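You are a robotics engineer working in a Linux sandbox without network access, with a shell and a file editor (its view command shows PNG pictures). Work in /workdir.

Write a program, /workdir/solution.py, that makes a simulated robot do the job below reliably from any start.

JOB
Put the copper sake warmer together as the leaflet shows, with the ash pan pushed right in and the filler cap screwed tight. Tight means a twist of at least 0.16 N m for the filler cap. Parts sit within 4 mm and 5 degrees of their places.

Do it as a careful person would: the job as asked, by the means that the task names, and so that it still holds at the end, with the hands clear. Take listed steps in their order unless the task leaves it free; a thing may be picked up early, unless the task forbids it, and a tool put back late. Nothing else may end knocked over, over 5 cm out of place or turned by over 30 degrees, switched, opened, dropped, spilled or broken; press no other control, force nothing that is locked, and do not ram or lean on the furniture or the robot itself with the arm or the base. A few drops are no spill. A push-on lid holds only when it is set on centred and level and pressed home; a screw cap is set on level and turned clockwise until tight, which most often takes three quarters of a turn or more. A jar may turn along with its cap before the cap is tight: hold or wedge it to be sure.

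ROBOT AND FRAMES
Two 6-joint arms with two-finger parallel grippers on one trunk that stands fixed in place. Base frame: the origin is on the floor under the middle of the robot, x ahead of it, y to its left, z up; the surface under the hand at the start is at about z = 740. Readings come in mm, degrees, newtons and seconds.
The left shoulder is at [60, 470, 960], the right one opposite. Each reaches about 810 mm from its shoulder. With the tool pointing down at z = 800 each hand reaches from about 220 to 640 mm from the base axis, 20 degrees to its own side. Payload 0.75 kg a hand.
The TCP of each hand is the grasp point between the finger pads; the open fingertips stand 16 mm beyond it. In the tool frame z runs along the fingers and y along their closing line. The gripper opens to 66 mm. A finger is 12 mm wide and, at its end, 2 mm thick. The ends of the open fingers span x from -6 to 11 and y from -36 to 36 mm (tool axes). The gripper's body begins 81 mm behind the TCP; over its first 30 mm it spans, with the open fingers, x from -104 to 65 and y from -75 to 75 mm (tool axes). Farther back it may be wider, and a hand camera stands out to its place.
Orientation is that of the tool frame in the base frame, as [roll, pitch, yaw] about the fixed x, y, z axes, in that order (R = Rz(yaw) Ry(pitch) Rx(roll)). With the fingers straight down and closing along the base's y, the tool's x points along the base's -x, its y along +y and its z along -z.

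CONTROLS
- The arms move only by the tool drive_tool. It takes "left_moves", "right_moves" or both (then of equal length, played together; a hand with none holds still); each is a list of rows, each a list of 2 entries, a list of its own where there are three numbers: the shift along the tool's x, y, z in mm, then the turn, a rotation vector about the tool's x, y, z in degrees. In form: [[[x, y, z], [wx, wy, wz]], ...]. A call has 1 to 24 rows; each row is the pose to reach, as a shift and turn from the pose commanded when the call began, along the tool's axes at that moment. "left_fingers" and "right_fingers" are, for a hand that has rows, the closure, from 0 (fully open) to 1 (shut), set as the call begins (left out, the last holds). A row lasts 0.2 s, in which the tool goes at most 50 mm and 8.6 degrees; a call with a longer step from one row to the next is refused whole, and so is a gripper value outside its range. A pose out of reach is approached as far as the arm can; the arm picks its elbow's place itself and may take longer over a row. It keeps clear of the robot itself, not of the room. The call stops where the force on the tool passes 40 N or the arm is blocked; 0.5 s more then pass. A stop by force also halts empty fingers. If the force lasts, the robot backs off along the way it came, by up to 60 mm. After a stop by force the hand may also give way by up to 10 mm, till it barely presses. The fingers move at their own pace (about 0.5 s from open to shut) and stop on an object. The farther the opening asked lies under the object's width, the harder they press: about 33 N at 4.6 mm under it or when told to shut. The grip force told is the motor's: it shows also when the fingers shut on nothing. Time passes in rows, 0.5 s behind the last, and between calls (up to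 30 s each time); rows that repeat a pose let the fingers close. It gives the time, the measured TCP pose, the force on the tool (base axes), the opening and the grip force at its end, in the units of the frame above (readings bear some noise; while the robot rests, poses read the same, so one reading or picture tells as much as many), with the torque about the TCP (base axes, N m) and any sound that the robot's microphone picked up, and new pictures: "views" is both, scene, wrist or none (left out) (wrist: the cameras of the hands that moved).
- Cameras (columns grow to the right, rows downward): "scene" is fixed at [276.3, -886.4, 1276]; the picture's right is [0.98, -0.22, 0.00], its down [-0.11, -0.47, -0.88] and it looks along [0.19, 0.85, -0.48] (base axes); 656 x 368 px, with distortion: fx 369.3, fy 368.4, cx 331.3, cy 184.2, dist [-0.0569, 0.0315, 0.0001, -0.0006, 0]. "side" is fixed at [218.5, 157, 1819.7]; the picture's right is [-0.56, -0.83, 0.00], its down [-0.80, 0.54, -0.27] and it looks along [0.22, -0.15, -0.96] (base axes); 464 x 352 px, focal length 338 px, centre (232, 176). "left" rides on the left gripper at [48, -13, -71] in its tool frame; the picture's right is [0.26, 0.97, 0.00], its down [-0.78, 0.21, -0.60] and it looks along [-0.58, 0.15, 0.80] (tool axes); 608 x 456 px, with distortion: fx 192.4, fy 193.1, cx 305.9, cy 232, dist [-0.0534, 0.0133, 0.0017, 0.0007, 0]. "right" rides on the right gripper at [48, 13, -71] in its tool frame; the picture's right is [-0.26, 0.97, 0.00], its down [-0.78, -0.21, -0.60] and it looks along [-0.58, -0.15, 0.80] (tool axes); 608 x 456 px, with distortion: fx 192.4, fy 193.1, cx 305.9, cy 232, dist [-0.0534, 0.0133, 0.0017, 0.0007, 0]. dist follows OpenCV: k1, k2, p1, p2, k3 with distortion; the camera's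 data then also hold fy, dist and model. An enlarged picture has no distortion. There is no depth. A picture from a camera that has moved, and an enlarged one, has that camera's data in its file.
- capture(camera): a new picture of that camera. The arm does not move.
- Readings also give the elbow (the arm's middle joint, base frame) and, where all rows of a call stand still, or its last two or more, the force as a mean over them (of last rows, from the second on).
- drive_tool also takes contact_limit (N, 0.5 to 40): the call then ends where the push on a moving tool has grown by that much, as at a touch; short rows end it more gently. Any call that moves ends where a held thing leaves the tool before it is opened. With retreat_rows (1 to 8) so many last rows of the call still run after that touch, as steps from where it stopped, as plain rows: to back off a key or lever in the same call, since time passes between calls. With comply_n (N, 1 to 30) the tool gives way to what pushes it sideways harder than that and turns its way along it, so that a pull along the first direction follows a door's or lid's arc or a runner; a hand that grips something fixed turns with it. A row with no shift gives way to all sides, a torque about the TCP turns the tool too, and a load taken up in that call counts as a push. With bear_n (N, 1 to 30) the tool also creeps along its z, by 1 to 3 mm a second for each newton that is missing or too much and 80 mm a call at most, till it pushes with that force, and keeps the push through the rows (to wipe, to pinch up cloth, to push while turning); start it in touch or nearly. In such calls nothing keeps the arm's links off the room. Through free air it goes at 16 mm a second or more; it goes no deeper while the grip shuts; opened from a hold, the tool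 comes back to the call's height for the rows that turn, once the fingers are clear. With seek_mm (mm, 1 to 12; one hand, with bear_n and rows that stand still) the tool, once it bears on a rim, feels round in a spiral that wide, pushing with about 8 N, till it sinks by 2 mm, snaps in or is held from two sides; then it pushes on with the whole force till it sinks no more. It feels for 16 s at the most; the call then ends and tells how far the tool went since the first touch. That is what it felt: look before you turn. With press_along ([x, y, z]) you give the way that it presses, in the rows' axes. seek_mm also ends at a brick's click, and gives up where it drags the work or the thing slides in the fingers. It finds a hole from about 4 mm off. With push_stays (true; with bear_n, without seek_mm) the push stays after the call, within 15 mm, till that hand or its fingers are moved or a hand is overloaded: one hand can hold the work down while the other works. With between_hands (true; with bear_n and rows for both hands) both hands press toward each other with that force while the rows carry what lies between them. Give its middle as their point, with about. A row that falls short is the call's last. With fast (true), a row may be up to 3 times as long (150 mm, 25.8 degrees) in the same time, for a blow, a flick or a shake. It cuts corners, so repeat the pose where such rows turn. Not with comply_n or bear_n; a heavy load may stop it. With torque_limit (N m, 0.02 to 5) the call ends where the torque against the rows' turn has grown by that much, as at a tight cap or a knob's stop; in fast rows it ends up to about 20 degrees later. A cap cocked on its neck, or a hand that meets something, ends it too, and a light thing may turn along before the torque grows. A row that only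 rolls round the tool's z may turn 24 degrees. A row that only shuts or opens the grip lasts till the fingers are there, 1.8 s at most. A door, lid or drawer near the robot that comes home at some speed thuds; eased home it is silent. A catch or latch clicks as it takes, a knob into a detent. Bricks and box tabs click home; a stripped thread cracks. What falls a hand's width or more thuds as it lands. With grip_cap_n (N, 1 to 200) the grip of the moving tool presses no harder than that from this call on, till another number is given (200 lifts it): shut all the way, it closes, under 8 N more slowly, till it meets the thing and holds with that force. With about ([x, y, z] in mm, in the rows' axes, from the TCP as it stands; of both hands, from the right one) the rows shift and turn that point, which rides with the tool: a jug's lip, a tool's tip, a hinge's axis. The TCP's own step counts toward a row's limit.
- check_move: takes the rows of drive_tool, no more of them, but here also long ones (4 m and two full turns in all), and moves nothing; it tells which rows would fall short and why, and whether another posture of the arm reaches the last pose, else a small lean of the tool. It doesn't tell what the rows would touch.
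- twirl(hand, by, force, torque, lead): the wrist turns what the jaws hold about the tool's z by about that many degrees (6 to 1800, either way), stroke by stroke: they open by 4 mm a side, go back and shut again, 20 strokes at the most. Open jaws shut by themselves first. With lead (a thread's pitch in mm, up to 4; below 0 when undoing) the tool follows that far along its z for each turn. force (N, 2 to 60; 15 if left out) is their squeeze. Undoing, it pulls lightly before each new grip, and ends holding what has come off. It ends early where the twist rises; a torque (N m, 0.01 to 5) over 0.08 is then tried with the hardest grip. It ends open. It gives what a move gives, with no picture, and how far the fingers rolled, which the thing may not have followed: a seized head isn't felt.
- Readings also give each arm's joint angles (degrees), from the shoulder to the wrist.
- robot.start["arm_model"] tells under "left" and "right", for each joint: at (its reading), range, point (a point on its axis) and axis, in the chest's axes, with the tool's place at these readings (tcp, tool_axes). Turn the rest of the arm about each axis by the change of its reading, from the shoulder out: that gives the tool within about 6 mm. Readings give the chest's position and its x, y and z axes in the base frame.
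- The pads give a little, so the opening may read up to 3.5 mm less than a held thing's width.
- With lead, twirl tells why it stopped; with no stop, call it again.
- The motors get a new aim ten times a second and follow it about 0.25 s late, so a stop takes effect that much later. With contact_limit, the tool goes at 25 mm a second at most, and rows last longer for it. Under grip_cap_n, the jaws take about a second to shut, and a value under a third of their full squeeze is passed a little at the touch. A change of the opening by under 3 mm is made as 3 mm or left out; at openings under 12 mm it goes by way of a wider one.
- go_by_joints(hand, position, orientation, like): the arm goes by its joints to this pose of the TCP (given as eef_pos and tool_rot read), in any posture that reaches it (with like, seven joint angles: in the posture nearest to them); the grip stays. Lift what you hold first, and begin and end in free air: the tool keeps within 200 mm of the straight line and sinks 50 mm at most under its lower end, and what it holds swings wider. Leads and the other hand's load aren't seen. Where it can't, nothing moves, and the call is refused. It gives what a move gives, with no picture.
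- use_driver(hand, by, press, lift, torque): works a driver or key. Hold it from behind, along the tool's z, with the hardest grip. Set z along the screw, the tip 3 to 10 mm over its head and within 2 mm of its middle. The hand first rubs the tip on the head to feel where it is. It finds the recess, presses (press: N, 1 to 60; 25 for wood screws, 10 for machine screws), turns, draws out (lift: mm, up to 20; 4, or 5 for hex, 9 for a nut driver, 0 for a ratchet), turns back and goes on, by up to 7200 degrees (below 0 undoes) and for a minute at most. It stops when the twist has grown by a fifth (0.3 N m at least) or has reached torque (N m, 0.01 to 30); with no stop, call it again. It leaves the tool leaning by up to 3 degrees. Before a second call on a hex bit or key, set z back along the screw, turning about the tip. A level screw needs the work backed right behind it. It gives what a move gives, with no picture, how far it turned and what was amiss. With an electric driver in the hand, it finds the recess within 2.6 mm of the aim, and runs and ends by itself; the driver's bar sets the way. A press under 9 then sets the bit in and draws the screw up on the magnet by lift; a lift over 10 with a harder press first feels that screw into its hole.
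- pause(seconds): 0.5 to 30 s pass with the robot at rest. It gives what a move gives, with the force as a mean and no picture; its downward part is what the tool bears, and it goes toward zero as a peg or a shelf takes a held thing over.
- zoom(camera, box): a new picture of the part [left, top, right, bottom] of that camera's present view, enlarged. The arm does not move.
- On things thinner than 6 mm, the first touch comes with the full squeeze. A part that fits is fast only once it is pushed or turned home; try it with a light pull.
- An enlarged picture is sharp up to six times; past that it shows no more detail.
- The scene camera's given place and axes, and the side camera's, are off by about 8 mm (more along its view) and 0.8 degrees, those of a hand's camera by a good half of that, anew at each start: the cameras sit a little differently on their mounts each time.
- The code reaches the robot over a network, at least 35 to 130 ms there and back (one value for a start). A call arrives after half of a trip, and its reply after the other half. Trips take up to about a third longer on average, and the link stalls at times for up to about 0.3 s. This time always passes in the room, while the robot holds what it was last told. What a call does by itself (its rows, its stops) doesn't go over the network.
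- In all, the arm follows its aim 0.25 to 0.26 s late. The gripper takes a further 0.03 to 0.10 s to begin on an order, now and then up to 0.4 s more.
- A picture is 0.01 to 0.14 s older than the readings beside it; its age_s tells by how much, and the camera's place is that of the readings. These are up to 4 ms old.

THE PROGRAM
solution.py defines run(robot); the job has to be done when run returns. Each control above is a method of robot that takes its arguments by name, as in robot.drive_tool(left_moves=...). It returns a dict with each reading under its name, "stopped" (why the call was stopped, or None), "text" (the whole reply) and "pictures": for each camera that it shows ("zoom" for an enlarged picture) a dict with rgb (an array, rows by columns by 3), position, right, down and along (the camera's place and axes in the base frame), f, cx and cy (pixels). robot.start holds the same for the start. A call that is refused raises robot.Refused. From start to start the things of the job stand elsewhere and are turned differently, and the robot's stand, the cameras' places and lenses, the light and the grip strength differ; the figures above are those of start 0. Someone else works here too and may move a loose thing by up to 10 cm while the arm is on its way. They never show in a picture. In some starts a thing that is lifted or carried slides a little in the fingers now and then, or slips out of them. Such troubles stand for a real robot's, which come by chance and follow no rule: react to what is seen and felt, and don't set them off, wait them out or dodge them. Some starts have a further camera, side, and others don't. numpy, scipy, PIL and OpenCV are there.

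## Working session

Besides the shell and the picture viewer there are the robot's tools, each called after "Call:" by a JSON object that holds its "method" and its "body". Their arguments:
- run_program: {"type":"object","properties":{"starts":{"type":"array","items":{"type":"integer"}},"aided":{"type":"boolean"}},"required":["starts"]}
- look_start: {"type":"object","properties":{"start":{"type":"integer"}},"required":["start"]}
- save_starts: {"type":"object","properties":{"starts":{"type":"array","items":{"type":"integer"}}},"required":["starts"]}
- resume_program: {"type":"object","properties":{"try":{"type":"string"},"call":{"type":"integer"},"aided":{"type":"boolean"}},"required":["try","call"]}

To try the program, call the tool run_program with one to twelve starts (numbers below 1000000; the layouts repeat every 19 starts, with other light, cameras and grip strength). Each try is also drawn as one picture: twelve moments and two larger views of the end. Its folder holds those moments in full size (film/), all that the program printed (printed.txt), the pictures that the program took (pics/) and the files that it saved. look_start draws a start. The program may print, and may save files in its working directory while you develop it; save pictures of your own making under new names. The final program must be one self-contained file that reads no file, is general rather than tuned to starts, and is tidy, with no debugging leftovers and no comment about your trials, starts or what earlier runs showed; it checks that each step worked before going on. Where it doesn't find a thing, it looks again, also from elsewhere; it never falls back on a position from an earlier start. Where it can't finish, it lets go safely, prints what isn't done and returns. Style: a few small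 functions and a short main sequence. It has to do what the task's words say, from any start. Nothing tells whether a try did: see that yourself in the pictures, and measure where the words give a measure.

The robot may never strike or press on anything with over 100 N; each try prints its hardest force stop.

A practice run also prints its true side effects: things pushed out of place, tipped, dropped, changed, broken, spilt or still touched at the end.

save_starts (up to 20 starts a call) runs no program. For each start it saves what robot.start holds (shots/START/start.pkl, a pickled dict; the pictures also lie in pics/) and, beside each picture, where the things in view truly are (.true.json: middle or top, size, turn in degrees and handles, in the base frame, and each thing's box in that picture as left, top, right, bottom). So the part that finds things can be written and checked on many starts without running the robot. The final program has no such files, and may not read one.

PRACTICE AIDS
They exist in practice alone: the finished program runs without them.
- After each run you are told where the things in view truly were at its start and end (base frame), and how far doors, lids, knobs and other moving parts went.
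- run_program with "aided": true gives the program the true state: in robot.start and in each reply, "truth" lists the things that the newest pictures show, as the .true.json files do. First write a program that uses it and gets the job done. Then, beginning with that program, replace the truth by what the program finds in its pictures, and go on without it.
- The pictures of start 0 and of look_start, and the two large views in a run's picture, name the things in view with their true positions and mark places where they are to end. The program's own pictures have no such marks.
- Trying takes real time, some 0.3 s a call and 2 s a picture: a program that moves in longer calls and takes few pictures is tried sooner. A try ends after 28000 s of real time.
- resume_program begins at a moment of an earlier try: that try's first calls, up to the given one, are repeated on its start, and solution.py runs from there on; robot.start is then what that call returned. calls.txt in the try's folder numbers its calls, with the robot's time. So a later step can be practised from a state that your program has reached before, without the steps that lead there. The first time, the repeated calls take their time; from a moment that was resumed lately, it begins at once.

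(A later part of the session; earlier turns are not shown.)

```bash
cd /workdir; cat src/a_geometry.py src/b_shapes.py
```

```text
"""Puts the copper sake warmer together with two soft arms and their hand cameras.

Lengths are in mm and angles in degrees. A pose is a 4 x 4 matrix; a twist is a shift and a
rotation vector. Every part is known by its edges. One Kalman filter holds the poses of the parts
together with the errors of the arms' readings, and each picture corrects both.
"""
import itertools
from collections import namedtuple
from functools import partial

import cv2
import numpy as np
from numpy.linalg import inv, norm, solve
from scipy.spatial import ConvexHull
from scipy.spatial.transform import Rotation

TABLE = 740.0
UP = np.array([0.0, 0.0, 1.0])
RANDOM = np.random.default_rng(0)


class Setback(Exception):
    """Something did not go as it should."""


class Missing(Setback):
    def __init__(self, part):
        super().__init__(f"the {part.name} is not where it was")
        self.part = part


# ---------------------------------------------------------------- geometry

def pose(shift=(0, 0, 0), turn=(0, 0, 0)):
    T = np.eye(4)
    T[:3, :3] = cv2.Rodrigues(np.radians(np.array(turn, float)))[0]
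    T[:3, 3] = shift
    return T


def rotvec(T):
    return Rotation.from_matrix(T[:3, :3]).as_rotvec(degrees=True)


def apply(T, points):
    return np.asarray(points, float) @ T[:3, :3].T + T[:3, 3]


def unit(v):
    return v / (norm(v, axis=-1, keepdims=True) + 1e-9)


def heading(v):
    return np.degrees(np.arctan2(v[1], v[0]))


def wrap(angle, period=360):
    return (angle + period / 2) % period - period / 2


def nudge(d):
    return pose(d[:3], d[3:])


def gap(A, B):
    """The twist from A to B, in the axes of A."""
    D = inv(A) @ B
    return np.r_[D[:3, 3], rotvec(D)]


def twist(A, B):
    """The twist from A to B, in base axes."""
    return np.r_[B[:3, 3] - A[:3, 3], rotvec(B @ inv(A))]


def twisted(T, d):
    out = pose(turn=d[3:]) @ T
    out[:3, 3] = T[:3, 3] + d[:3]
    return out


def raised(T, height):
    return pose(UP * height) @ T


def adjoint(T):
    """Maps a twist in the frame T to the same motion in the frame above it."""
    R = T[:3, :3]
    return np.block([[R, np.radians(np.cross(T[:3, 3], R.T).T)], [0 * R, R]])


def around(point, reach):
    return point + reach * np.vstack([np.eye(3), -np.eye(3)])


def outside(points, point):
    """How far a point lies outside the convex outline of some points, seen from above."""
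    hull = cv2.convexHull(points[:, :2].astype(np.float32))
    return -cv2.pointPolygonTest(hull, (float(point[0]), float(point[1])), True)


def best(scored):
    """The pair of a score and a choice with the highest score."""
    return max(scored, key=lambda pair: pair[0], default=(-np.inf, None))


# ---------------------------------------------------------------- shapes

class Shape:
    """Edge points with their steps along the edge, round rods, and convex solids that hide things."""

    def __init__(self, step=2.5):
        self.step, self.solids = step, []
        self.edges, self.rods, self.corners = np.zeros((0, 6)), np.zeros((0, 8)), np.zeros((0, 3))

    def line(self, *points, r=0, taper=0):
        for a, b in zip(np.array(points, float), np.array(points[1:], float)):
            n = int(norm(b - a) / self.step) + 1
            gone = (np.arange(n)[:, None] + 0.5) / n * (b - a)
            along = np.c_[a + gone, np.tile((b - a) / n, (n, 1))]
            if r:
                self.rods = np.vstack([self.rods, np.c_[along, r + taper * norm(gone, axis=1), np.full(n, taper)]])
            else:
                self.edges = np.vstack([self.edges, along])
        return self

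    def ring(self, r, z, x=0, y=0):
        a = np.linspace(0, 2 * np.pi, max(12, int(2 * np.pi * r / self.step)), endpoint=False)
        c, s = r * np.cos(a), r * np.sin(a)
        self.edges = np.vstack([self.edges, np.c_[x + c, y + s, z + 0 * a, -s * a[1], c * a[1], 0 * a]])
        return self

    def rect(self, x0, x1, y0, y1, z, r=0):
        return self.line((x0, y0, z), (x1, y0, z), (x1, y1, z), (x0, y1, z), (x0, y0, z), r=r)

    def panel(self, x0, x1, y, z0, z1):
        return self.line((x0, y, z0), (x1, y, z0), (x1, y, z1), (x0, y, z1), (x0, y, z0))

    def solid(self, points):
        self.corners = np.vstack([self.corners, points])
        self.solids.append(np.unique(ConvexHull(points).equations.round(4), axis=0))
        return self

    def block(self, x0, x1, y0, y1, z0, z1):
        return self.solid(list(itertools.product((x0, x1), (y0, y1), (z0, z1))))

    def box(self, x0, x1, y0, y1, z0, z1, foot=True):
        for x, y in itertools.product((x0, x1), (y0, y1)):
            self.line((x, y, z0), (x, y, z1))
        if foot:
            self.rect(x0, x1, y0, y1, z0)
        return self.rect(x0, x1, y0, y1, z1).block(x0, x1, y0, y1, z0, z1)

    def rounded(self, x0, x1, y0, y1, z0, z1, r):
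        x0, x1, y0, y1, z0, z1 = x0 + r, x1 - r, y0 + r, y1 - r, z0 + r, z1 - r
        for x, y in itertools.product((x0, x1), (y0, y1)):
            self.line((x, y, z0), (x, y, z1), r=r)
        self.rect(x0, x1, y0, y1, z0, r).rect(x0, x1, y0, y1, z1, r)
        return self.solid(np.vstack([around(corner, r) for corner in itertools.product((x0, x1), (y0, y1), (z0, z1))]))

    def drum(self, r, z0, z1, x=0, y=0, taper=0):
        self.line((x, y, z0), (x, y, z1), r=r, taper=taper)
        a, ends = np.arange(20) * np.pi / 10, ((r, z0), (r + taper * (z1 - z0), z1))
        return self.solid(np.vstack([np.c_[x + r * np.cos(a), y + r * np.sin(a), z + 0 * a] for r, z in ends]))

    def stress(self, feature):
        """Adds the edges of a small feature so often that it counts beside the long ones."""
        self.edges, self.rods = np.vstack([self.edges] + [feature.edges] * 4), np.vstack([self.rods] + [feature.rods] * 4)
        return self

    def outline(self, eye):
        """The edge points, with the rods' sides as they are seen from eye."""
        points, steps, r, taper = np.hsplit(self.rods, [3, 6, 7])
        aside, rise = np.cross(unit(steps), eye - points), (unit(steps) * (eye - points)).sum(1, keepdims=True)
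        lean = np.clip((r + taper * rise) / norm(aside, axis=1, keepdims=True), -1, 1)
        sides = [lean * np.cross(unit(aside), unit(steps)) + side * np.sqrt(1 - lean ** 2) * unit(aside) for side in (1, -1)]
        flare = taper * norm(steps, axis=1, keepdims=True)
        return np.vstack([self.edges] + [np.c_[points + r * out, steps + flare * out] for out in sides])

    def distance(self, points):
        return np.min([(points @ planes[:, :3].T + planes[:, 3]).max(1) for planes in self.solids], 0)

    def hides(self, points, eye, margin):
        hidden = np.zeros(len(points), bool)
        for planes in self.solids:
            a = points @ planes[:, :3].T + planes[:, 3] - margin
            b = planes[:, :3] @ eye + planes[:, 3] - margin
            t = a / (a - b + 1e-12)
            enter = np.where(a > 0, np.where(b > 0, 2, t), 0).max(1)
            hidden |= enter < np.where((b > 0) & (a <= 0), t, 1).min(1)
        return hidden


FIRE_HOLE, NECK, BATH, TOP = -72.0, 165.5, 52.1, 126.0
LEGS = list(itertools.product((-22, 22), (-50.1, 50.1)))
WELLS, PROBE_HOLE = ((-33, 23.7), (33, 23.7)), (36, -37.3)


def body_shape():
    shape = Shape(4).box(-125.2, 125.2, -70, 70, 0, TOP, foot=False).rect(-12.2, 116.6, -61.9, 61.9, TOP)
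    shape.ring(28.7, TOP, FIRE_HOLE).panel(-107.8, -36.3, -70, 11.4, 38.7)
    shape.panel(17, 87.1, -70, 49.3, 85.3).panel(19.3, 84.8, -70, 51.6, 83)
    for x, y in LEGS:
        shape.ring(3.4, TOP, FIRE_HOLE + x, y)
    shape.drum(10.5, TOP, 137, NECK).ring(9.4, 138.2, NECK).drum(15, 121, TOP, NECK).ring(15, TOP, NECK)
    return shape.block(125, NECK + 13, -12, 12, 70, 121)


def pan_shape():
    shape = Shape().rect(-32.1, 32.1, -19.2, 70.6, 24.6).panel(-31.8, 31.8, 77.3, 0, 24.6)
    for x, z in itertools.product((-35.4, 35.4), (0, 24.6)):
        shape.line((x, -22.6, z), (x, 74, z))
    plan = ((35.4, -22.6), (35.4, 74), (31.8, 77.3))
    shape.solid([(side * x, y, z) for side in (-1, 1) for x, y in plan for z in (0, 24.6)])
    return shape.box(-40, 40, -25.4, -22.6, 0, 30.8).rounded(-8, 8, -70, -25.4, 0, 24.1, 2.9)


def pot_shape():
    return Shape().drum(28, 1, 75.5).ring(28, 75.5).ring(23.3, 76).ring(28, 1)


def briquette_shape():
    return Shape().drum(22.1, 0, 45.7).ring(22.1, 45.7).ring(22.1, 0).ring(2.8, 45.7)


def grill_shape():
    shape = Shape().box(-27, 27, -56, 56, 54, 64).rect(-22, 22, -45.1, 45.1, 64)
    for x, y in LEGS:
        shape.drum(2.85, 0.5, 54, x, y).ring(2.4, 0.5, x, y)
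    return shape


def cover_shape(seated=False):
    """The rim of the seated cover is copper on copper and does not show."""
    shape = (Shape.block if seated else Shape.box)(Shape(), -68.8, 68.8, -66.9, 66.9, 7.6, 10)
    shape.rounded(-44, -1.2, -35.9, -22.3, 10, 33.3, 2.5).ring(24.8, 10, *WELLS[0]).ring(24.8, 10, *WELLS[1])
    return shape.stress(Shape().ring(3, 10, *PROBE_HOLE))


def beaker_shape():
    return Shape().drum(24, 1.5, 115.7).ring(24, 115.7).ring(21, 116).ring(24, 1.5)


def lid_shape():
    return Shape(2).drum(25, 7, 11).ring(25, 7).ring(25, 11).ring(23, 13).drum(7, 13, 27).ring(7, 13).ring(6, 29)


def thermometer_shape():
    shape = Shape(2).drum(18, 70, 83).ring(17.8, 70).ring(18, 83).ring(15.8, 84).drum(2.45, 4, 70)
    return shape.stress(Shape().drum(0.6, 0, 4, taper=0.46)).block(-0.5, 0.5, -0.5, 0.5, 0, 4)


def cap_shape():
    return Shape(2).drum(15.9, 1, 17).ring(15.9, 1).ring(15.9, 17).ring(13.9, 19)


def finger_shape(opening):
    shape = Shape(1.5)
    for side in (-1, 1):
        def at(x, y, z):
            return x, side * (opening / 2 + y), z
        shape.line(at(-15.9, 3.5, -24.6), at(-2.8, 0, 16.4), at(7.3, 0, 16.4), at(16.1, 3.1, -24.6))
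        shape.line(at(7.3, 1.1, 16.4), at(16.4, 17.3, -24.6))
        section = ((7.2, 16.3, 0.1, 1), (-2.7, 16.3, 0.1, 1), (19, -39, 4.4, 22.5), (-20, -39, 4.9, 22.5))
        shape.solid([at(x, y, z) for x, z, inner, outer in section for y in (inner, outer)])
        shape.solid([at(x, y, z) for x in (-25, 25) for y in (6, 32) for z in (-85, -42)])
    return shape.block(-30, 30, -75, 75, -125, -81)


def hand_points(opening):
    """Points on the outside of the fingers, the gripper's body, the camera and the wrist."""
    fingers = [(2 + x * (5 + 0.27 * back), side * (opening / 2 + y * (1 + 0.4 * back)), 16 - back)
               for back, x, y, side in itertools.product(range(0, 70, 11), (-1, 1), (0, 1), (-1, 1))]
    return np.array([*fingers, *itertools.product((-28, 0, 28), range(-75, 76, 25), [-81]),
                     *itertools.product((45, 68), (-25, 0, 25), (-68, -95)),
                     *itertools.product((-104, -65), (-30, 0, 30), [-95]),
                     *itertools.product((-35, 35), (-35, 35), (-130, -170, -210))])
```

```bash
cd /workdir; cat src/c_vision.py src/d_belief.py
```

```text
# ---------------------------------------------------------------- pictures

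class View:
    """An undistorted picture, with the arm's reading at that moment."""

    def __init__(self, picture, arm):
        self.rgb, self.f, self.centre = picture["rgb"], picture["f"], np.array([picture["cx"], picture["cy"]])
        self.size = np.array(self.rgb.shape[1::-1])
        self.tone = cv2.GaussianBlur(np.log(self.rgb.astype(np.float32) + 25), (0, 0), 0.8)
        self.arm, self.reading, self.fields = arm, arm.latest, {}
        self.T = arm.camera.world

    def pixels(self, points):
        return points[..., :2] / np.maximum(points[..., 2:], 1) * self.f + self.centre

    def contains(self, points):
        pixels = self.pixels(points)
        return (points[..., 2] > 15) & (pixels > 3).all(-1) & (pixels < self.size - 4).all(-1)

    def shows(self, points):
        """Whether points of the base frame lie in the picture, short of the fingers."""
        points = apply(inv(self.T), points)
        return self.contains(points) & (points[..., 1] < -0.1 * points[..., 2])

    def field(self, blur):
        if blur not in self.fields:
            self.fields[blur] = edge_field(self.tone, blur)
        return self.fields[blur]

    def linearise(self, edges, T):
        """The pixels of edge points, the normals and weights there, and the pixels' change with a twist of T."""
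        points = apply(T, edges[:, :3])
        slope = np.concatenate([np.tile(np.eye(2), (len(points), 1, 1)), -points[:, :2, None] / points[:, 2:, None]], 2)
        slope = slope * self.f / points[:, 2:, None] @ T[:3, :3]
        tangents = (slope @ edges[:, 3:, None])[..., 0]
        change = np.concatenate([slope, np.radians(np.cross(edges[:, None, :3], slope))], 2)
        return self.pixels(points), unit(tangents[:, ::-1] * [1, -1]), np.minimum(1, norm(tangents, axis=1) / 5), change


def sample(image, pixels):
    return cv2.remap(image, pixels.astype(np.float32), None, cv2.INTER_LINEAR, borderMode=cv2.BORDER_REPLICATE)


def doubled(normals):
    """Directions with their angle doubled, so that opposite ones count alike."""
    return np.stack([normals[..., 0] ** 2 - normals[..., 1] ** 2, 2 * normals[..., 0] * normals[..., 1]], -1)


def edge_field(tone, blur):
    smooth = cv2.GaussianBlur(tone, (0, 0), blur)
    gradient = np.stack([cv2.Sobel(smooth, -1, 1, 0), cv2.Sobel(smooth, -1, 0, 1)], -1) / 8
    return doubled(gradient).sum(2) / ((gradient ** 2).sum((2, 3))[..., None] + 0.0015 / blur ** 1.5)


def visible(view, shape, T, screens):
    """The edge points of a shape at T, in the camera's frame, that none of the screens hides."""
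    eye = inv(T)[:3, 3]
    edges = shape.outline(eye)
    edges = edges[view.contains(apply(T, edges[:, :3]))]
    edges = edges[~shape.hides(edges[:, :3], eye, -0.15)]
    for screen, back in screens:
        edges = edges[~screen.hides(apply(back @ T, edges[:, :3]), back[:3, 3], 1.5)]
    return edges


def guesses(view, edges, T, spread, count):
    """Twists of T, drawn from the covariance spread, at which the edges lie best on the picture's."""
    pixels, normals, weights, change = view.linearise(edges[::len(edges) // 150 + 1], T)
    scatter = np.linalg.cholesky(spread + 1e-9 * np.eye(6))
    change = change @ scatter
    blurred = np.sqrt((change ** 2).sum((1, 2)).mean())
    leaders = np.zeros((1, 6))
    for width in (1.2, 0.4, 0.15):
        drawn = np.vstack([leaders, np.resize(leaders, (1500, 6)) + RANDOM.normal(0, width, (1500, 6))])
        field = view.field(int(np.clip(blurred * width / 7, 1, 4)))
        found = sample(field, pixels + (drawn @ change.reshape(-1, 6).T).reshape(len(drawn), -1, 2))
        merit = np.einsum("ijk,jk->i", found, doubled(normals) * weights[:, None]) / weights.sum() - 0.002 * (drawn ** 2).sum(1)
        leaders = drawn[np.argsort(-merit)[:300]]
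        across = leaders @ np.einsum("ij,ijk->ki", normals, change)
        kept = [0]
        for k in range(len(leaders)):
            if len(kept) < 15 and abs(across[kept] - across[k]).mean(1).min() > 2:
                kept.append(k)
        leaders = leaders[kept]
    return leaders[:count] @ scatter.T


def edge_peaks(view, pixels, normals, reach):
    """Places and strengths of the picture's edges along each normal."""
    steps = np.arange(-reach - 2, reach + 3)[:, None] * normals[:, None] + pixels[:, None]
    aside = normals[:, None, ::-1] * [1, -1]
    left, right = (sum(sample(view.tone, steps + side * k * aside) for k in (0.7, 2.3)) / 2 for side in (-1, 1))
    slope = norm((left + right)[:, 2:] - (left + right)[:, :-2], axis=2) / 4
    slant = norm(left - right, axis=2)[:, 2:-2] / 3
    a, b, c = slope[:, :-2], slope[:, 1:-1], slope[:, 2:]
    peak = (b >= a) & (b > c)
    places = np.arange(-reach, reach + 1) + peak * 0.5 * (a - c) / np.minimum(a - 2 * b + c, -1e-9)
    return places, peak * b ** 2 / (b ** 2 + 0.02 ** 2 + 5 * slant ** 2)


def fit(view, edges, T, prior, spread, scales):
    """Pulls the edges onto the picture's. Gives the pose, the share that matches, and the information won."""
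    stiffness = inv(spread + 1e-9 * np.eye(6))
    fine = max(0.7, 0.25 * view.f / np.median(apply(T, edges[:, :3])[:, 2]))
    for scale in np.array(scales) * fine:
        pixels, normals, weights, change = view.linearise(edges, T)
        places, strengths = edge_peaks(view, pixels, normals, int(2.5 * scale) + 2)
        J, d, pull = np.einsum("ij,ijk->ik", normals, change), np.zeros(6), stiffness @ gap(T, prior)
        for _ in range(4):
            miss = places - (J @ d)[:, None]
            near = strengths * np.exp(-0.5 * (miss / scale) ** 2)
            weighted = J.T * weights / (near.sum(1) + 0.25) / (3 * scale ** 2)
            information = weighted * near.sum(1) @ J
            d = solve(stiffness + information, pull + weighted @ (near * places).sum(1))
        T = T @ nudge(d)
    matched = (strengths * np.exp(-0.5 * (miss / (1.4 * fine)) ** 2)).max(1)
    facing = weights[:, None] * (1.1 + doubled(normals) @ unit(np.array([[1, 0], [1, 1], [0, 1], [-1, 1]])).T)
    facing = np.c_[facing, 2.2 * weights[:, None] - facing]
    return T, (np.average(matched, weights=weights) + (matched @ facing / facing.sum(0)).min()) / 2, information


def best_fit(view, shape, prior, spread, screens, least=25):
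    """The best of several fits round the prior, or None if too few of the shape's edge points are in view."""
    edges = visible(view, shape, prior, screens)
    if len(edges) < least:
        return None
    scales = np.minimum((3, 2, 1.3, 1), 1 + np.sqrt(np.trace(spread[:3, :3])) / 2)
    fits = [fit(view, edges, prior @ nudge(d), prior, spread, scales) for d in guesses(view, edges, prior, spread, 4)]
    stiffness = inv(spread + 1e-9 * np.eye(6))
    T = max(fits, key=lambda f: f[1] - 0.002 * gap(prior, f[0]) @ stiffness @ gap(prior, f[0]))[0]
    edges = visible(view, shape, T, screens)
    return fit(view, edges, T, prior, spread, (1.3, 1, 1)) if len(edges) >= least else None


def top_view(views, height, corner, size, blur):
    """The views' edges laid onto a level plane, in cells of 2 mm."""
    x, y = np.meshgrid(*(corner[k] + 2.0 * np.arange(size[k]) for k in (0, 1)))
    grid = np.stack([x, y, 0 * x + height], -1)
    total, count = 0, 0
    for view in views:
        points = apply(inv(view.T), grid)
        weight = view.shows(grid) * np.minimum(1, view.f / 0.7 / np.maximum(points[..., 2], 1)) ** 2
        total = total + weight[..., None] * edge_field(sample(view.tone, view.pixels(points)), blur)
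        count = count + weight[..., None]
    return (total / (count + 0.5)).astype(np.float32)


def spots(views, part, corner, size, blur=1):
    """Poses on the table where the part's top edges show in the views, the best first."""
    field = top_view(views, TABLE + part.foot + part.level, corner, size, blur)
    edges = part.shape.edges[abs(part.shape.edges[:, 2] - part.level) < 3.5]
    half = int(norm(edges[:, :2], axis=1).max() / 2) + 2
    yaws = np.arange(0, part.period, 120 * blur / half) if part.period else [0]
    merit, turn = np.full(field.shape[:2], -1.0), np.zeros(field.shape[:2])
    for yaw in yaws:
        R = pose(turn=UP * yaw)[:2, :2]
        columns, rows = (edges[:, :2] @ R.T / 2 + half).round().astype(int).T
        kernel = np.zeros((2 * half + 1, 2 * half + 1, 2), np.float32)
        np.add.at(kernel, (rows, columns), -doubled(unit(edges[:, 3:])[:, :2] @ R.T) / len(edges))
        score = sum(cv2.filter2D(field[..., k], -1, kernel[..., k], borderType=cv2.BORDER_CONSTANT) for k in (0, 1))
        turn[score > merit] = yaw
        merit = np.maximum(merit, score)
    rows, columns = np.nonzero(merit == cv2.dilate(merit, np.ones((9, 9))))
    order = np.argsort(-merit[rows, columns])[:25]
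    return [(merit[r, c], pose((corner[0] + 2 * c, corner[1] + 2 * r, TABLE + part.foot), UP * turn[r, c]))
            for r, c in zip(rows[order], columns[order])]


# ---------------------------------------------------------------- what is where

class Belief:
    """A Kalman filter over the errors of all its members."""

    def __init__(self):
        self.P, self.members = np.zeros((0, 0)), []

    def join(self, member, doubt):
        member.span = slice(len(self.P), len(self.P) + len(doubt))
        self.members.append(member)
        self.P = np.pad(self.P, (0, len(doubt)))
        self.forget(member.span, doubt)

    def forget(self, span, doubt, keep=0.0):
        self.P[span] *= keep
        self.P[:, span] *= keep
        self.P[span, span] += (1 - keep ** 2) * np.diag(np.square(doubt, dtype=float))

    def learn(self, G, d, information, flaws):
        """Takes in a fit that moved a pose by the twist d. G: how the pose depends on the errors.

        flaws is the covariance of what even a sharp picture may be off by.
        """
        spread = G @ self.P @ G.T + 1e-9 * np.eye(6)
        gain = self.P @ G.T @ inv(np.eye(6) + information @ (spread + flaws))
        correction = gain @ (inv(spread) + information) @ d
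        self.P = self.P - gain @ information @ G @ self.P
        self.P = (self.P + self.P.T) / 2
        for member in self.members:
            member.correct(correction[member.span])


class Thing:
    """A rigid thing with a pose in the frame of what carries it, or in the base frame."""

    def __init__(self, belief, shape, carrier=None, T=pose(), doubt=(0,) * 6):
        self.belief, self.shape, self.carrier, self.T = belief, shape, carrier, T
        belief.join(self, doubt)

    @property
    def world(self):
        return self.T if self.carrier is None else self.carrier.world @ self.T

    def influence(self):
        """How the thing moves in the base frame with each error of the filter."""
        G = np.zeros((6, len(self.belief.P))) if self.carrier is None else self.carrier.influence()
        G[:, self.span] += adjoint(self.world)
        return G

    def correct(self, d):
        self.T = self.T @ nudge(d)

    def put(self, world, doubt, carrier=None):
        self.carrier, self.T = carrier, world if carrier is None else inv(carrier.world) @ world
        self.belief.forget(self.span, doubt)


class Part(Thing):
    """level: height of the top edges; period: the turn after which it looks the same, 0 if round."""

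    def __init__(self, belief, name, shape, level, holds, period=0, foot=0):
        super().__init__(belief, shape)
        self.name, self.level, self.holds, self.period, self.foot = name, level, holds, period, foot
        self.turns = [pose(turn=UP * yaw) for yaw in range(0, 360, period or 15)]
        self.radius, self.height = norm(shape.corners[:, :2], axis=1).max(), shape.corners[:, 2].max()
        self.found, self.seated = False, shape

    @property
    def corners(self):
        return apply(self.world, self.shape.corners)

    def loosen(self, doubt):
        """Allows for a small move: on the table a slide, elsewhere also a lean."""
        free = 0.02 if self.carrier is None else 1
        spread = doubt * np.array([1, 1, free, free, free, bool(self.period) * min(1, 60 / self.radius)])
        self.belief.P[self.span, self.span] += np.diag(spread ** 2)

    def stand(self, world, doubt):
        """Says that the part stands on the table at about this pose."""
        upright = pose((*world[:2, 3], TABLE + self.foot), UP * heading(world[:, 0]))
        loose = 2 if self.foot else 0.1
        self.put(upright, (doubt, doubt, 2 * loose, loose, loose, min(doubt, 6) if self.period else 0.01))
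```

```bash
cd /workdir; cat src/f_cell.py src/g_hands.py src/h_body.py
```

```text
# ---------------------------------------------------------------- looking

Hold = namedtuple("Hold", "point heading width opening least_tilt", defaults=[0])
SAFE = 980
STATIONS = ((430, 40, 1050, -10, 35), (370, 40, 1000, -35, 0), (520, 140, 1020, 15, 20),
            (400, 240, 1020, -45, 25), (550, 330, 1000, -10, 20), (370, 330, 1000, 10, 5))


class Scene:
    def __init__(self, robot):
        self.robot, self.belief, self.parts = robot, Belief(), []
        self.arms = self.left, self.right = [Arm(robot, self.belief, name) for name in ("left", "right")]
        walls = [Hold((-113, 6, 113), 90, 26, 46), Hold((121, -15, 110), 90, 8.6, 30)]
        walls += [Hold((x, -66, 110), way, 8, 30) for x, way in ((2, 180), (40, 180), (20, 0), (60, 0))]
        self.body = self.add("body", body_shape(), TOP, walls, 360)
        self.cover = self.add("bath cover", cover_shape(), 10, [Hold((-15, -28.8, 21), 180, 13.4, 34)], 360)
        self.cover.seated = cover_shape(seated=True)
        self.pan = self.add("ash pan", pan_shape(), 26, [Hold((0, -38, 13), 90, 16, 34)], 360)
        frame = [Hold((0, y, 60), 90, 54, 66) for y in (0, -30)]
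        legs = [Hold((-22, 50.1 * side, 31), -way * side, 5.5, 24, 50) for side in (-1, 1) for way in (-15, 15, 45, 75)]
        self.grill = self.add("grill", grill_shape(), 64, frame + legs, 180)
        self.pot = self.add("fire pot", pot_shape(), 76, [Hold((0, 0, 70), 0, 56, 66)])
        self.beakers = [self.add("beaker", beaker_shape(), 116, [Hold((0, 0, 103), 0, 48, 62)]) for _ in range(2)]
        self.lids = [self.add("beaker lid", lid_shape(), 12, [Hold((0, 0, 23), 0, 14, 34)]) for _ in range(2)]
        self.briquette = self.add("briquette", briquette_shape(), 46, [Hold((0, 0, 42), 0, 44, 60)])
        rim = [Hold((0, 0, 80), way, 36, 50) for way in range(0, 360, 10)]
        self.thermometer = self.add("thermometer", thermometer_shape(), 83, rim, foot=3.5)
        self.thermometer.turns = [pose()]
        self.cap = self.add("filler cap", cap_shape(), 18, [Hold((-2.2, 0, 11), 0, 32, 50)])
        self.left_parts = self.pan, self.pot, self.briquette, self.grill, self.thermometer

    def add(self, *description, **more):
        self.parts.append(Part(self.belief, *description, **more))
        return self.parts[-1]

    def known(self):
        return [part for part in self.parts if part.found]

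    def screens(self, arm, but):
        camera, things = arm.camera.world, self.known() + [self.left.fingers, self.right.fingers]
        return [(thing.shape, inv(thing.world) @ camera) for thing in things if thing is not but]

    def compare(self, view, thing, least=25):
        """Fits a thing in a view. Gives the share of its edges that match, and what there is to learn."""
        camera = view.arm.camera
        G = inv(adjoint(thing.world)) @ (thing.influence() - camera.influence())
        prior = inv(camera.world) @ thing.world
        found = best_fit(view, thing.shape, prior, G @ self.belief.P @ G.T, self.screens(view.arm, thing), least)
        if found is None:
            return None, None
        depth = 0.004 * np.r_[inv(prior)[:3, 3], 0, 0, 0]
        return found[1], (G, gap(prior, found[0]), found[2], np.outer(depth, depth) + 0.05 ** 2 * np.eye(6))

    def match(self, view, thing, enough=0.4, least=25):
        """Corrects the belief by a thing in a view, if it is there."""
        share, lesson = self.compare(view, thing, least)
        if share is None or share < enough:
            return False
        self.belief.learn(*lesson)
        view.T = view.arm.camera.world
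        return True

    def replay(self, views):
        """Goes through earlier views, each with its arm as it was read then."""
        for view in views:
            view.arm.recall(*view.reading)
            view.T = view.arm.camera.world
            yield view
        for arm in self.arms:
            arm.recall(*arm.latest)

    def support(self, part, T, views, doubt):
        """How well the nearest views bear out that the part stands at about T."""
        part.stand(T, doubt)
        middle = T[:3, 3] + UP * part.level
        views = sorted((view for view in views if view.shows(middle)), key=lambda view: norm(view.T[:3, 3] - middle))
        shares = [self.compare(view, part)[0] for view in self.replay(views[:4])]
        shares = [share for share in shares if share is not None]
        return (sum(shares) + 0.1) / (len(shares) + 0.3)

    def vacant(self, T):
        return all(outside(other.corners, T[:2, 3]) > 12 for other in self.known() if other.carrier is None)

    def discover(self, part, views):
        """Searches the views for a part on the table."""
        part.found, blur = False, 2 if part is self.body else 1
        places = [spot for spot in spots(views, part, (200, -640), (320, 640), blur) if self.vacant(spot[1])]
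        support, T = best((merit / 2 + self.support(part, T, views, 6 * blur), T) for merit, T in places[:6])
        if support > 0.55:
            part.found = True
            part.stand(T, 6 * blur)
            for view in self.replay(views):
                self.match(view, part)
        return part.found

    def tour(self, arm, stations):
        """Pictures from several stations, each matched with the things that are known."""
        views, side = [], np.sign(arm.shoulder[1])
        for x, y, z, yaw, tilt in stations:
            arm.travel(tool_pose((x, y * side, z), yaw * side, tilt), SAFE)
            views.append(arm.view())
            for thing in [arm.fingers] + self.known():
                self.match(views[-1], thing, 0.55)
        return views

    def survey(self):
        """Finds the body, learns the arms' errors from it, and finds the other parts."""
        views = []
        for arm in self.arms:
            self.clear_for(arm)
            for station in STATIONS:
                views += self.tour(arm, [station])
                if not self.body.found:
                    self.discover(self.body, views[-1:])
        for view in self.replay(views):
            self.match(view, self.body, 0.55)
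        for part in self.parts:
            if not (part.found or self.discover(part, views)):
                self.search(part)

    def search(self, part):
        """Looks for a part round its last place, then all over the table."""
        part.found, views, last = False, [], part.world[:3, 3]
        for arm in sorted((arm for arm in self.arms if not arm.load), key=lambda arm: norm(arm.shoulder - last)):
            self.clear_for(arm)
            x, y = np.clip(last[0], 400, 650), np.clip(last[1] * np.sign(arm.shoulder[1]), -50, 500)
            near = [(x - 50, y + dy, 1000, yaw, tilt) for dy, yaw, tilt in ((10, -10, 10), (70, -30, 0), (-30, 15, 5))]
            for stations in (near, [(x - 20, y + 40, z, yaw + 10, tilt + 5) for x, y, z, yaw, tilt in STATIONS]):
                views += self.tour(arm, stations)
                if self.discover(part, views):
                    return
        raise Setback(f"the {part.name} is not to be found")

    def clear_for(self, worker):
        """Takes every arm but the worker out of the way."""
        for arm in self.arms:
            rest = tool_pose((300, arm.shoulder[1], 1050), 0, 0)
            if arm is not worker and norm(twist(arm.world, rest)[:3]) > 80:
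                arm.travel(rest, SAFE)

    def recognise(self, view, thing, doubt, enough, needed):
        """Matches a thing that may have moved a little or, if much of it shows and fits clearly better, a lot."""
        before, trials = self.belief.P, []
        for widen, least, handicap in ((doubt, 14, 0), (4, 65, 0.06), (12, 65, 0.1)):
            self.belief.P = before.copy()
            thing.loosen(widen)
            share, lesson = self.compare(view, thing, least)
            if share is not None:
                trials.append((share - handicap, (self.belief.P, lesson)))
                if share > 0.6:
                    break
        share, choice = best(trials)
        self.belief.P = choice[0] if share >= enough else before
        if share >= enough:
            self.belief.learn(*choice[1])
        elif needed or len(trials) > 1:
            raise Missing(thing)

    def look(self, arm, part, points, doubt=1.0, enough=0.4, host=None):
        """Corrects the belief by a close picture of a part, and of a host with all that it sits in, if they show."""
        view, hosts = arm.view(points), []
        while host is not None:
            host, hosts = host.carrier, [host] + hosts
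        self.match(view, arm.fingers)
        for thing in sorted(hosts + [part], key=lambda thing: isinstance(thing.carrier, Part)):
            if thing is part or thing.carrier is None:
                self.recognise(view, thing, doubt, enough, thing is part)
            else:
                thing.loosen(0.1)
                self.match(view, thing, enough, 14)
        return view


# ---------------------------------------------------------------- handling

PINCH = np.array([2.2, 0, 11])
TILTS, STEEP_TILTS = range(0, 50, 5), range(0, 70, 5)
STAND = (170, 840)  # x and z of the front edge of the robot's stand


def grasp_pose(hold, tilt):
    return tool_pose(hold.point, hold.heading, tilt) @ pose(-PINCH)


def comfort(scene, arm, T, opening, part, hover):
    """How well the hand can stand at T, and hover off it; minus infinity out of reach or against something."""
    back = T @ pose(-35 * UP)
    slack = min(arm.slack(T), arm.slack(back), arm.slack(pose(hover) @ T)) - 8
    askew = abs(wrap(heading(T[:3, 1]) - 90 - heading(T[:3, 3] - arm.shoulder)))
    if slack < 0 or askew > 135:
        return -np.inf
    points = np.vstack([apply(place, hand_points(opening)) for place in (T, back)])
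    robot = [np.maximum(*(points[:, ::2] - STAND).T), norm((points - arm.shoulder)[:, :2], axis=1) - 140]
    others = [other.shape.distance(apply(inv(other.world), points)) for other in scene.known() if other is not part]
    room = np.min([points[:, 2] - TABLE] + robot + others, 0)
    tilt = np.degrees(np.arccos(-T[2, 2].clip(-1, 1)))
    strain = np.exp(-room.clip(0) / 5).sum() + 3 * np.exp(-slack / 20) + askew / 60 + abs(tilt - 15) / 30
    return -strain - 3 * np.exp(-arm.bend(T) / 0.15) if room.min() > 0 else -np.inf


def choose_grasp(scene, arm, part, goals, hover, tilts):
    """The grasp that suits both where the part stands and one of the goals."""
    def options():
        for hold, G in [(hold, grasp_pose(hold, tilt)) for hold in part.holds for tilt in tilts if tilt >= hold.least_tilt]:
            here, grasp = best((comfort(scene, arm, part.world @ turn @ G, hold.opening, part, 45 * UP), turn @ G)
                               for turn in part.turns)
            yield here + max(comfort(scene, arm, goal @ G, hold.opening, part, hover) for goal in goals), (hold, grasp)
    return best(options())


def astray(thing, T, way=UP):
    """How far the corners of a thing lie from their places at T, mainly across the way."""
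    miss = apply(T, thing.shape.corners[:16]) - apply(thing.world, thing.shape.corners[:16])
    return norm(miss - 0.7 * np.outer(miss @ way, way), axis=1).max()


def bring(thing, T, within=np.inf, way=UP, tries=4, speed=60):
    """Moves what an arm carries to T, and corrects till the readings agree."""
    for _ in range(tries):
        if thing.carrier.move(T @ inv(thing.T), speed)["stopped"] or astray(thing, T, way) < within:
            return


def take(scene, arm, part, hold, grasp):
    """Closes the fingers on a part, looking at it on the way there."""
    scene.clear_for(arm)
    arm.grip(hold.opening)
    above = (TOP if part is scene.body else part.height) - hold.point[2]
    before = grasp @ pose(-UP * min(36, (above + 13) / -grasp[2, 2]))
    arm.travel(raised(part.world @ before, 40), SAFE)
    scene.look(arm, part, np.vstack([part.corners, around(arm.world[:3, 3], 30)]), 2, 0.5)
    for _ in range(3):
        bring(arm.fingers, part.world @ before)
        scene.look(arm, part, around(apply(part.world @ grasp, PINCH), 45), 0.3, 0.45)
        if astray(arm.fingers, part.world @ before, arm.world[:3, 2]) < 3:
            break
    bring(arm.fingers, part.world @ grasp, 1.5, tries=3, speed=40)
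    arm.grip(0)
    if not -4.2 < arm.opening - hold.width < 4:
        raise Setback(f"the fingers missed the {part.name}")


def let_go(arm, opening):
    arm.move(arm.world)
    arm.grip(opening)
    arm.move(arm.within_reach(raised(arm.world @ pose(-35 * UP), 10)), 60)


def seize(scene, arm, part, goals, hover, tilts):
    ease, (part.hold, grasp) = choose_grasp(scene, arm, part, goals, hover, tilts)
    if ease == -np.inf:
        raise Setback(f"the {part.name} is out of reach")
    take(scene, arm, part, part.hold, grasp)
    part.put(part.world, (1.5, 1.5, 1.5, 2, 2, 0.01), arm)


def pick_up(scene, arm, part, goals, hover, tilts):
    seize(scene, arm, part, goals, hover, tilts)
    arm.move(arm.within_reach(raised(arm.world, 60)), 60)
    scene.look(arm, part, part.corners)


def carry(scene, part, goals, hover):
    """Brings a held part to hover off the goal that suits its arm best, and gives that goal."""
    arm = part.carrier
    scene.clear_for(arm)
    _, goal = best((comfort(scene, arm, goal @ inv(part.T), part.hold.opening, part, hover), goal) for goal in goals)
    tallest = max(other.corners[:, 2].max() for other in scene.known() if other is not part)
    arm.travel(pose(hover) @ goal @ inv(part.T), tallest + part.hold.point[2] + 30)
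    return goal


def free_spots(scene, part, lane):
    """Places outside the lane within easy reach of the arm that is to fit the part, each with its turns."""
    shoulder = (scene.left if part in scene.left_parts else scene.right).shoulder
    others = [lane] + [other.corners for other in scene.known() if other is not part]
    free = [(x, y, TABLE) for x in range(280, 600, 20) for y in range(-560, 561, 20)
            if 340 < np.hypot(x - shoulder[0], y - shoulder[1]) < 520
            and min(outside(points, (x, y)) for points in others) > part.radius + 30]
    for spot in sorted(free, key=lambda spot: norm(spot - part.world[:3, 3]))[:40:4]:
        yield [pose(spot, UP * yaw) @ turn for yaw in ((-125, -95, -65) if part.period else [0]) for turn in part.turns]


def put_down(scene, part, goals):
    arm, goal = part.carrier, carry(scene, part, goals, 25 * UP)
    scene.look(arm, part, part.corners)
    bring(part, goal, speed=40)
    part.stand(part.world, 2)
    let_go(arm, part.hold.opening)
    scene.look(arm, part, around(goal[:3, 3], part.radius + 20))


def set_aside(scene, part, lane):
    for goals in free_spots(scene, part, lane):
        ease, arm = best((choose_grasp(scene, arm, part, goals, 25 * UP, STEEP_TILTS)[0], arm) for arm in scene.arms)
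        if ease > -np.inf:
            pick_up(scene, arm, part, goals, 25 * UP, STEEP_TILTS)
            return put_down(scene, part, goals)
    raise Setback(f"there is no room for the {part.name}")


def pan_lane(T):
    """The body at T with the room that the ash pan needs before it."""
    return apply(T, [(-125, 70, 0), (180, 70, 0), (180, -70, 0), (-35, -230, 0), (-125, -230, 0)])


def fetch(scene, arm, part, host, place, hover, tilts=TILTS):
    """Brings a part to hover off its place in the host, by way of a nearer spot if no grasp suits both ends."""
    goals = [host.world @ place @ turn for turn in part.turns]
    if part.carrier is not arm:
        if choose_grasp(scene, arm, part, goals, hover, tilts)[0] == -np.inf and not part.foot:
            set_aside(scene, part, pan_lane(scene.body.world))
        pick_up(scene, arm, part, goals, hover, tilts)
    return inv(host.world) @ carry(scene, part, [host.world @ place @ turn for turn in part.turns], hover)


def free_hands(scene):
    """Stands on the table whatever the hands hold."""
    for part in [arm.load for arm in scene.arms if arm.load]:
        put_down(scene, part, [goal for goals in free_spots(scene, part, pan_lane(scene.body.world)) for goal in goals])


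# ---------------------------------------------------------------- drawing the body within reach

def workplace(T):
    """The nearest pose of the body at which both arms reach all its openings."""
    return pose((np.clip(T[0, 3], 465, 480), np.clip(T[1, 3], 0, 25), TABLE), UP * np.clip(heading(T[:, 0]), -103, -93))


def remoteness(T):
    ends = [(-125, 0, 0), (125, 0, 0)]
    return norm(apply(T, ends) - apply(workplace(T), ends), axis=1).mean()


def slid(T, point, shift):
    """Where the body comes to when one of its points is pulled straight by shift."""
    for _ in range(5):
        lever = T[:3, :3] @ point * [1, 1, 0]
        turn = np.degrees(np.cross(lever, shift / 5) / (135 ** 2 + lever @ lever))
        T = pose(T[:3, 3] + lever + shift / 5, turn) @ pose(-T[:3, 3] - lever) @ T
    return T


def pulls(scene):
    """Ways to take the body by a wall and pull it, each with its merit."""
    body = scene.body
    for arm, hold, share, aside in itertools.product(scene.arms, body.holds, (1.1, 1, 0.7, 0.4), (-30, 0, 30)):
        shift = share * (apply(workplace(body.world), hold.point) - apply(body.world, hold.point)) + [0, aside, 0]
        end = slid(body.world, hold.point, shift)
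        ease, grasp = best((sum(comfort(scene, arm, T @ G, hold.opening, body, 35 * UP) for T in (body.world, end)), G)
                           for G in (grasp_pose(hold, tilt) for tilt in TILTS))
        yield 3 * ease - remoteness(end), (arm, hold, grasp, shift)


def pull(scene, arm, hold, grasp, shift):
    """Pulls the body by a wall, with a lift that keeps it from tipping."""
    body = scene.body
    take(scene, arm, body, hold, grasp)
    start = body.world
    for share in (0.5, 1):
        end = slid(start, hold.point, shift * share)
        arm.move(end @ grasp, 50, force=6.5 * unit(shift) + 7 * UP)
    body.stand(pose(arm.world[:3, 3] - (end @ grasp)[:3, 3]) @ end, 10)
    let_go(arm, hold.opening)
    arm.travel(tool_pose(apply(body.world, (0, -70, 280)), -30 * np.sign(arm.shoulder[1]), 15), SAFE)
    scene.look(arm, body, body.corners, enough=0.55)


def draw_near(scene, within):
    """Clears the table before the body and pulls the body there, as its openings lie beyond the arms' reach."""
    body = scene.body
    for _ in range(5):
        merit, choice = best(pulls(scene)) if remoteness(body.world) > within else (-np.inf, None)
        if merit == -np.inf:
            return
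        free_hands(scene)
        _, hold, _, shift = choice
        way = [apply(slid(body.world, hold.point, shift * share), body.shape.corners) for share in (0, 0.5, 1)]
        lane = np.vstack(way + [pan_lane(workplace(body.world))])
        for part in scene.parts[1:]:
            if part.carrier is None and min(outside(lane, corner) for corner in part.corners) < 12:
                set_aside(scene, part, lane)
        pull(scene, *choice)
```

```bash
cd /workdir; cat dev/hooks.py dev/sol.sh dev/tr.sh dev/tc.sh dev/ed.py dev/build.py; ls dev runs/039_start10 | head -80
```

```text
"""Logging, overlays and checkpoints for practice runs."""
from dbg import *
import rec,os,traceback,copy,sys
LOG=open('trace.txt','w'); CASES=open('cases.pkl','wb'); ST={'S':None,'R':None,'view':None,'drawn':[],'base':0}
def say(*a):
    print('#%d'%(ST['R'].n+ST['base']),*a,file=LOG,flush=True)
def flush():
    v=ST['view']
    if v is not None and ST['drawn']:
        os.makedirs('ov',exist_ok=True)
        im=(255*(v.rgb[:,:,::-1]/255.)**.6).astype(np.uint8)
        for px,col in ST['drawn']:
            for u in px: cv2.circle(im,tuple((u*16).round().astype(int)),40 if col==(255,0,255) else 9,col,-1,cv2.LINE_AA,4)
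        cv2.imwrite('ov/%03d.jpg'%v.n,im,[1,92])
    ST['view']=None; ST['drawn']=[]
_view=Arm.view
def view(s,points=None):
    flush(); v=_view(s,points); v.n=ST['R'].n+ST['base']; ST['view']=v
    o=[a for a in ST['S'].arms if a is not s][0]; P=apply(inv(v.T)@o.world,hand_points(o.opening)); P=P[v.contains(P)]
    if len(P): ST['drawn'].append((v.pixels(P),(255,0,255)))
    return v
Arm.view=view
_match=Scene.match; _compare=Scene.compare
def compare(s,v,t,*a):
    r=_compare(s,v,t,*a); ST['last']=r; ST.setdefault('all',[]).append(r[0]); return r
def record(s,v,t,before,sh,ok,note=''):
    if v is ST['view'] and sh is not None:
        key=lambda x:getattr(x,'name',None) or v.arm.opening
        others=[x for x in s.known()+[v.arm.fingers] if x is not t]
        pickle.dump(dict(n=v.n-ST['base'],name=key(t),prior=before,T=inv(v.arm.camera.world)@t.world,ok=ok,share=sh,cam=v.arm.camera.world,carrier=getattr(t.carrier,'name',None),screens=[(key(x),inv(x.world)@v.arm.camera.world) for x in others]),CASES); CASES.flush()
        T=inv(v.arm.camera.world)@t.world; E=visible(v,t.shape,T,s.screens(v.arm,t))
        ST['drawn'].append((v.pixels(apply(T,E[:,:3])),(0,255,0) if ok else (0,0,255)))
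        if not ST.get('quiet') and (t is not v.arm.fingers or sh<.5): say('  see',v.arm.name[0],getattr(t,'name','fingers'),note or '%.2f'%sh,'n%d'%len(E),gap(before,T).round(1) if ok else 'NO')
def match(s,v,t,*a,**k):
    before=inv(v.arm.camera.world)@t.world; ok=_match(s,v,t,*a,**k); record(s,v,t,before,ST['last'][0],ok); return ok
_rec=Scene.recognise
def recognise(s,v,t,*a,**k):
    before=inv(v.arm.camera.world)@t.world; ST['all']=[]; ok=False
    try: r=_rec(s,v,t,*a,**k); ok=True; return r
    finally:
        sh=[x for x in ST['all'] if x is not None]
        if sh: record(s,v,t,before,max(sh),ok,'/'.join('%.2f'%x for x in sh))
        else: say('  see',v.arm.name[0],t.name,'hidden')
Scene.match=match; Scene.compare=compare; Scene.recognise=recognise
_tour=Scene.tour
def tour(s,*a):
    ST['quiet']=True; r=_tour(s,*a); ST['quiet']=False; return r
Scene.tour=tour
_move=Arm.move
def move(s,goal,*a,**k):
    n=ST['R'].n; w=s.world; r=_move(s,goal,*a,**k)
    if not ST.get('quiet'): say('  mv',s.name[0],twist(w,goal)[:3].round(0),'miss',twist(goal,s.world).round(1),'F',np.round(r[s.name+'_wrist_force']),'w%.1f'%s.opening,r['stopped'] or '',k.get('force','') if k.get('force') is not None else '')
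    return r
Arm.move=move
_grip=Arm.grip
def grip(s,o,*a,**k):
    _grip(s,o,*a,**k); say('  grip',o,'->',s.opening)
Arm.grip=grip
def traced(name):
    f=getattr(M,name)
    def g(*a,**k):
        say(name,*[x.name for x in a if hasattr(x,'name')],*['tilt%.0f hd%.0f'%(np.degrees(np.arccos(-x[2,2])),heading(x[:3,1])-90) for x in a if name=='take' and isinstance(x,np.ndarray)]); return f(*a,**k)
    setattr(M,name,g)
for n in ('take','set_aside','carry','leave','line_up','seat','draw_near','recover','slide_in','screw_on'):
    if hasattr(M,n): traced(n)
_short=M.shortfall
def shortfall(*a):
    r=_short(*a); say('  off %.1f short %.1f'%r); return r
M.shortfall=shortfall
def save(S,tag):
    R=S.robot; S.robot=None
    for a in S.arms: a.robot=None
    pickle.dump((S,R.n+ST['base']),open('ck_%s.pkl'%tag,'wb')); S.robot=R
    for a in S.arms: a.robot=R
    say('CHECKPOINT',tag)
def begin(robot,ck=None):
    R=ST['R']=rec.Recorder(robot)
    if ck is None: S=Scene(R)
    else:
        S,ST['base']=pickle.load(open(ck,'rb')); S.robot=R
        for a in S.arms: a.robot=R
        F=Scene(rec_fake())
        for a in S.arms:
            a.fingers.shape=finger_shape(a.drawn); a.pressing=getattr(a,'pressing',False); a.wrist=getattr(a,'wrist',0)
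            if a.name+'_eef_pos' in robot.start: a.note(robot.start)
            if not hasattr(a,'mount'):
                st=next(rec.entries(os.path.dirname(ck)+'/log.pkl'))[2]; a.mount=Arm(Fake(st),Belief(),a.name).mount
        for p,q in zip(S.parts,F.parts):
            for k,v in vars(q).items():
                if k not in('belief','carrier','T','span','found') and not isinstance(v,(Thing,Arm)): setattr(p,k,v)
            if isinstance(p.carrier,Part): p.shape=p.seated
    ST['S']=S; return S
def rec_fake(): return Fake(pickle.load(open('/workdir/shots/0/start.pkl','rb')))
class guard:
    def __enter__(s): return s
    def __exit__(s,t,e,tb):
        flush()
        if t: say(''.join(traceback.format_exception(t,e,tb)[-4:])); print('FAILED',repr(e)[:200])
        return True

_leave=M.leave
def leave(S,arm,part,host,place):
    try: _leave(S,arm,part,host,place)
    finally: say('LEFT',part.name,gap(place,part.T).round(1))
M.leave=leave
_spin=Arm.spin
def spin(s,a,*r,**k):
    x=_spin(s,a,*r,**k); say('  spin %.0f j6 %.1f M %.2f z %.1f w%.1f'%(a,s.wrist,x[s.name+'_wrist_torque'][2],s.reading[2,3],s.opening),(x['stopped'] or '')[:50]); return x
Arm.spin=spin
_call=Arm.call
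def call(s,*a,**k):
    r=_call(s,*a,**k)
    for l in r['text'].split('\n'):
        if 'sound' in l or 'heard' in l: say('SOUND',l)
    return r
Arm.call=call
_recover=M.recover
def recover(S,e):
    say('SETBACK',e); print('#%d'%(ST['R'].n+ST['base']),e); _recover(S,e)
M.recover=recover
def go(robot,ck=None,first=0,last=99,tries=2):
    """ck_k is saved before step k; step 0 is the survey"""
    S=begin(robot,ck)
    with guard():
        for k,(name,step) in enumerate(M.steps(S)):
            if not first<=k<=last: continue
            e=M.persist(S,step,tries)
            if e: say('GAVE UP',name,e); print('GAVE UP',name,'#%d'%(ST['R'].n+ST['base']),e); break
            say('DONE',name); save(S,str(k+1))
        M.persist(S,partial(M.withdraw,S),2)
#!/bin/bash
# sol.sh CKRUN FIRST LAST TRIES  |  sol.sh - LAST TRIES     (ck_k is saved before step k; 0 survey 1 body 2 pan 3 pot 4 briq 5 grill 6 cover 7,8 beakers 9,10 lids 11 therm 12 cap)
if [ "$1" = "-" ]; then C="go(robot,last=$2,tries=$3)"; else D=$(ls -d /workdir/runs/$1*|head -1); C="go(robot,'$D/ck_$2.pkl',$2,$3,$4)"; grep -h "CHECKPOINT $2\$" $D/trace.txt; fi
printf "import sys; sys.path.insert(0,'/workdir/dev')\nfrom hooks import *\ndef run(robot): $C\n" > /workdir/solution.py
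#!/bin/bash
# tr.sh RUN FROM TO : trace lines of calls FROM..TO
sed 's/  */ /g; s/\[ /[/g; s/\. /  /g; s/\.\]/]/g; s/  */ /g; s/ \]/]/g; s/-0 /0 /g' /workdir/runs/$1*/trace.txt | awk -v a=$2 -v b=$3 '/^#/{n=substr($1,2)+0} n>=a&&n<=b' | cut -c1-${4:-140}
#!/bin/bash
# compact trace
/workdir/dev/tr.sh $1 $2 $3 ${4:-125} | sed 's/ w[0-9.]* *$//; s/ see [lr] / /' | awk '{j=($2=="off"); printf "%s%s", (j?" | ":"\n"), (j? $3" "$5 : $0)}'; echo
def sub(f,a,b):
    f='/workdir/'+f; s=open(f).read(); assert s.count(a)==1,(f,a,s.count(a)); open(f,'w').write(s.replace(a,b))
def redef(f,name,new):
    """replace a top-level def"""
    import re
    f='/workdir/'+f; s=open(f).read(); m=re.search(r'^def %s\(.*?(?=^\n\n(?:def |class |# -|[A-Z_]+ =)|\Z)'%name,s,re.S|re.M); assert m,name
    tail='\n\n' if m.end()==len(s) else ''
    open(f,'w').write(s[:m.start()]+new.strip('\n')+'\n'+tail+s[m.end():])
import glob
def text(): return ''.join(open(f).read() for f in sorted(glob.glob('/workdir/src/[a-z]_*.py'))).rstrip()+'\n'
def load():
    open('/workdir/dev/main.py','w').write(text())
    import importlib,sys
    sys.path.insert(0,'/workdir/dev'); importlib.invalidate_caches()
    return importlib.import_module('main')
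dev:
D.pkl
__pycache__
_e.py
base.py
build.py
c1.py
c2.py
calib.py
cases.py
d1.py
d2.py
dbg.py
dims.py
ed.py
fg1.pkl
fg1.py
fg2.py
fg3.py
fr1.py
hooks.py
id1.pkl
id1.py
id2.py
jt.py
lv.py
m1.pkl
m1.py
m2.pkl
m2.py
m3.py
m4.pkl
m4.py
main.py
models.py
mont.py
plot.py
pm.py
rec.py
rect.py
replay.py
s1.py
s2.py
s3.py
sol.sh
sv.py
t1.py
t2.py
t3.py
tc.sh
tr.sh
vis.py

runs/039_start10:
calls.txt
cases.pkl
ck_1.pkl
ck_2.pkl
film
film.png
log.pkl
ov
pics
printed.txt
solution.py
trace.txt
```

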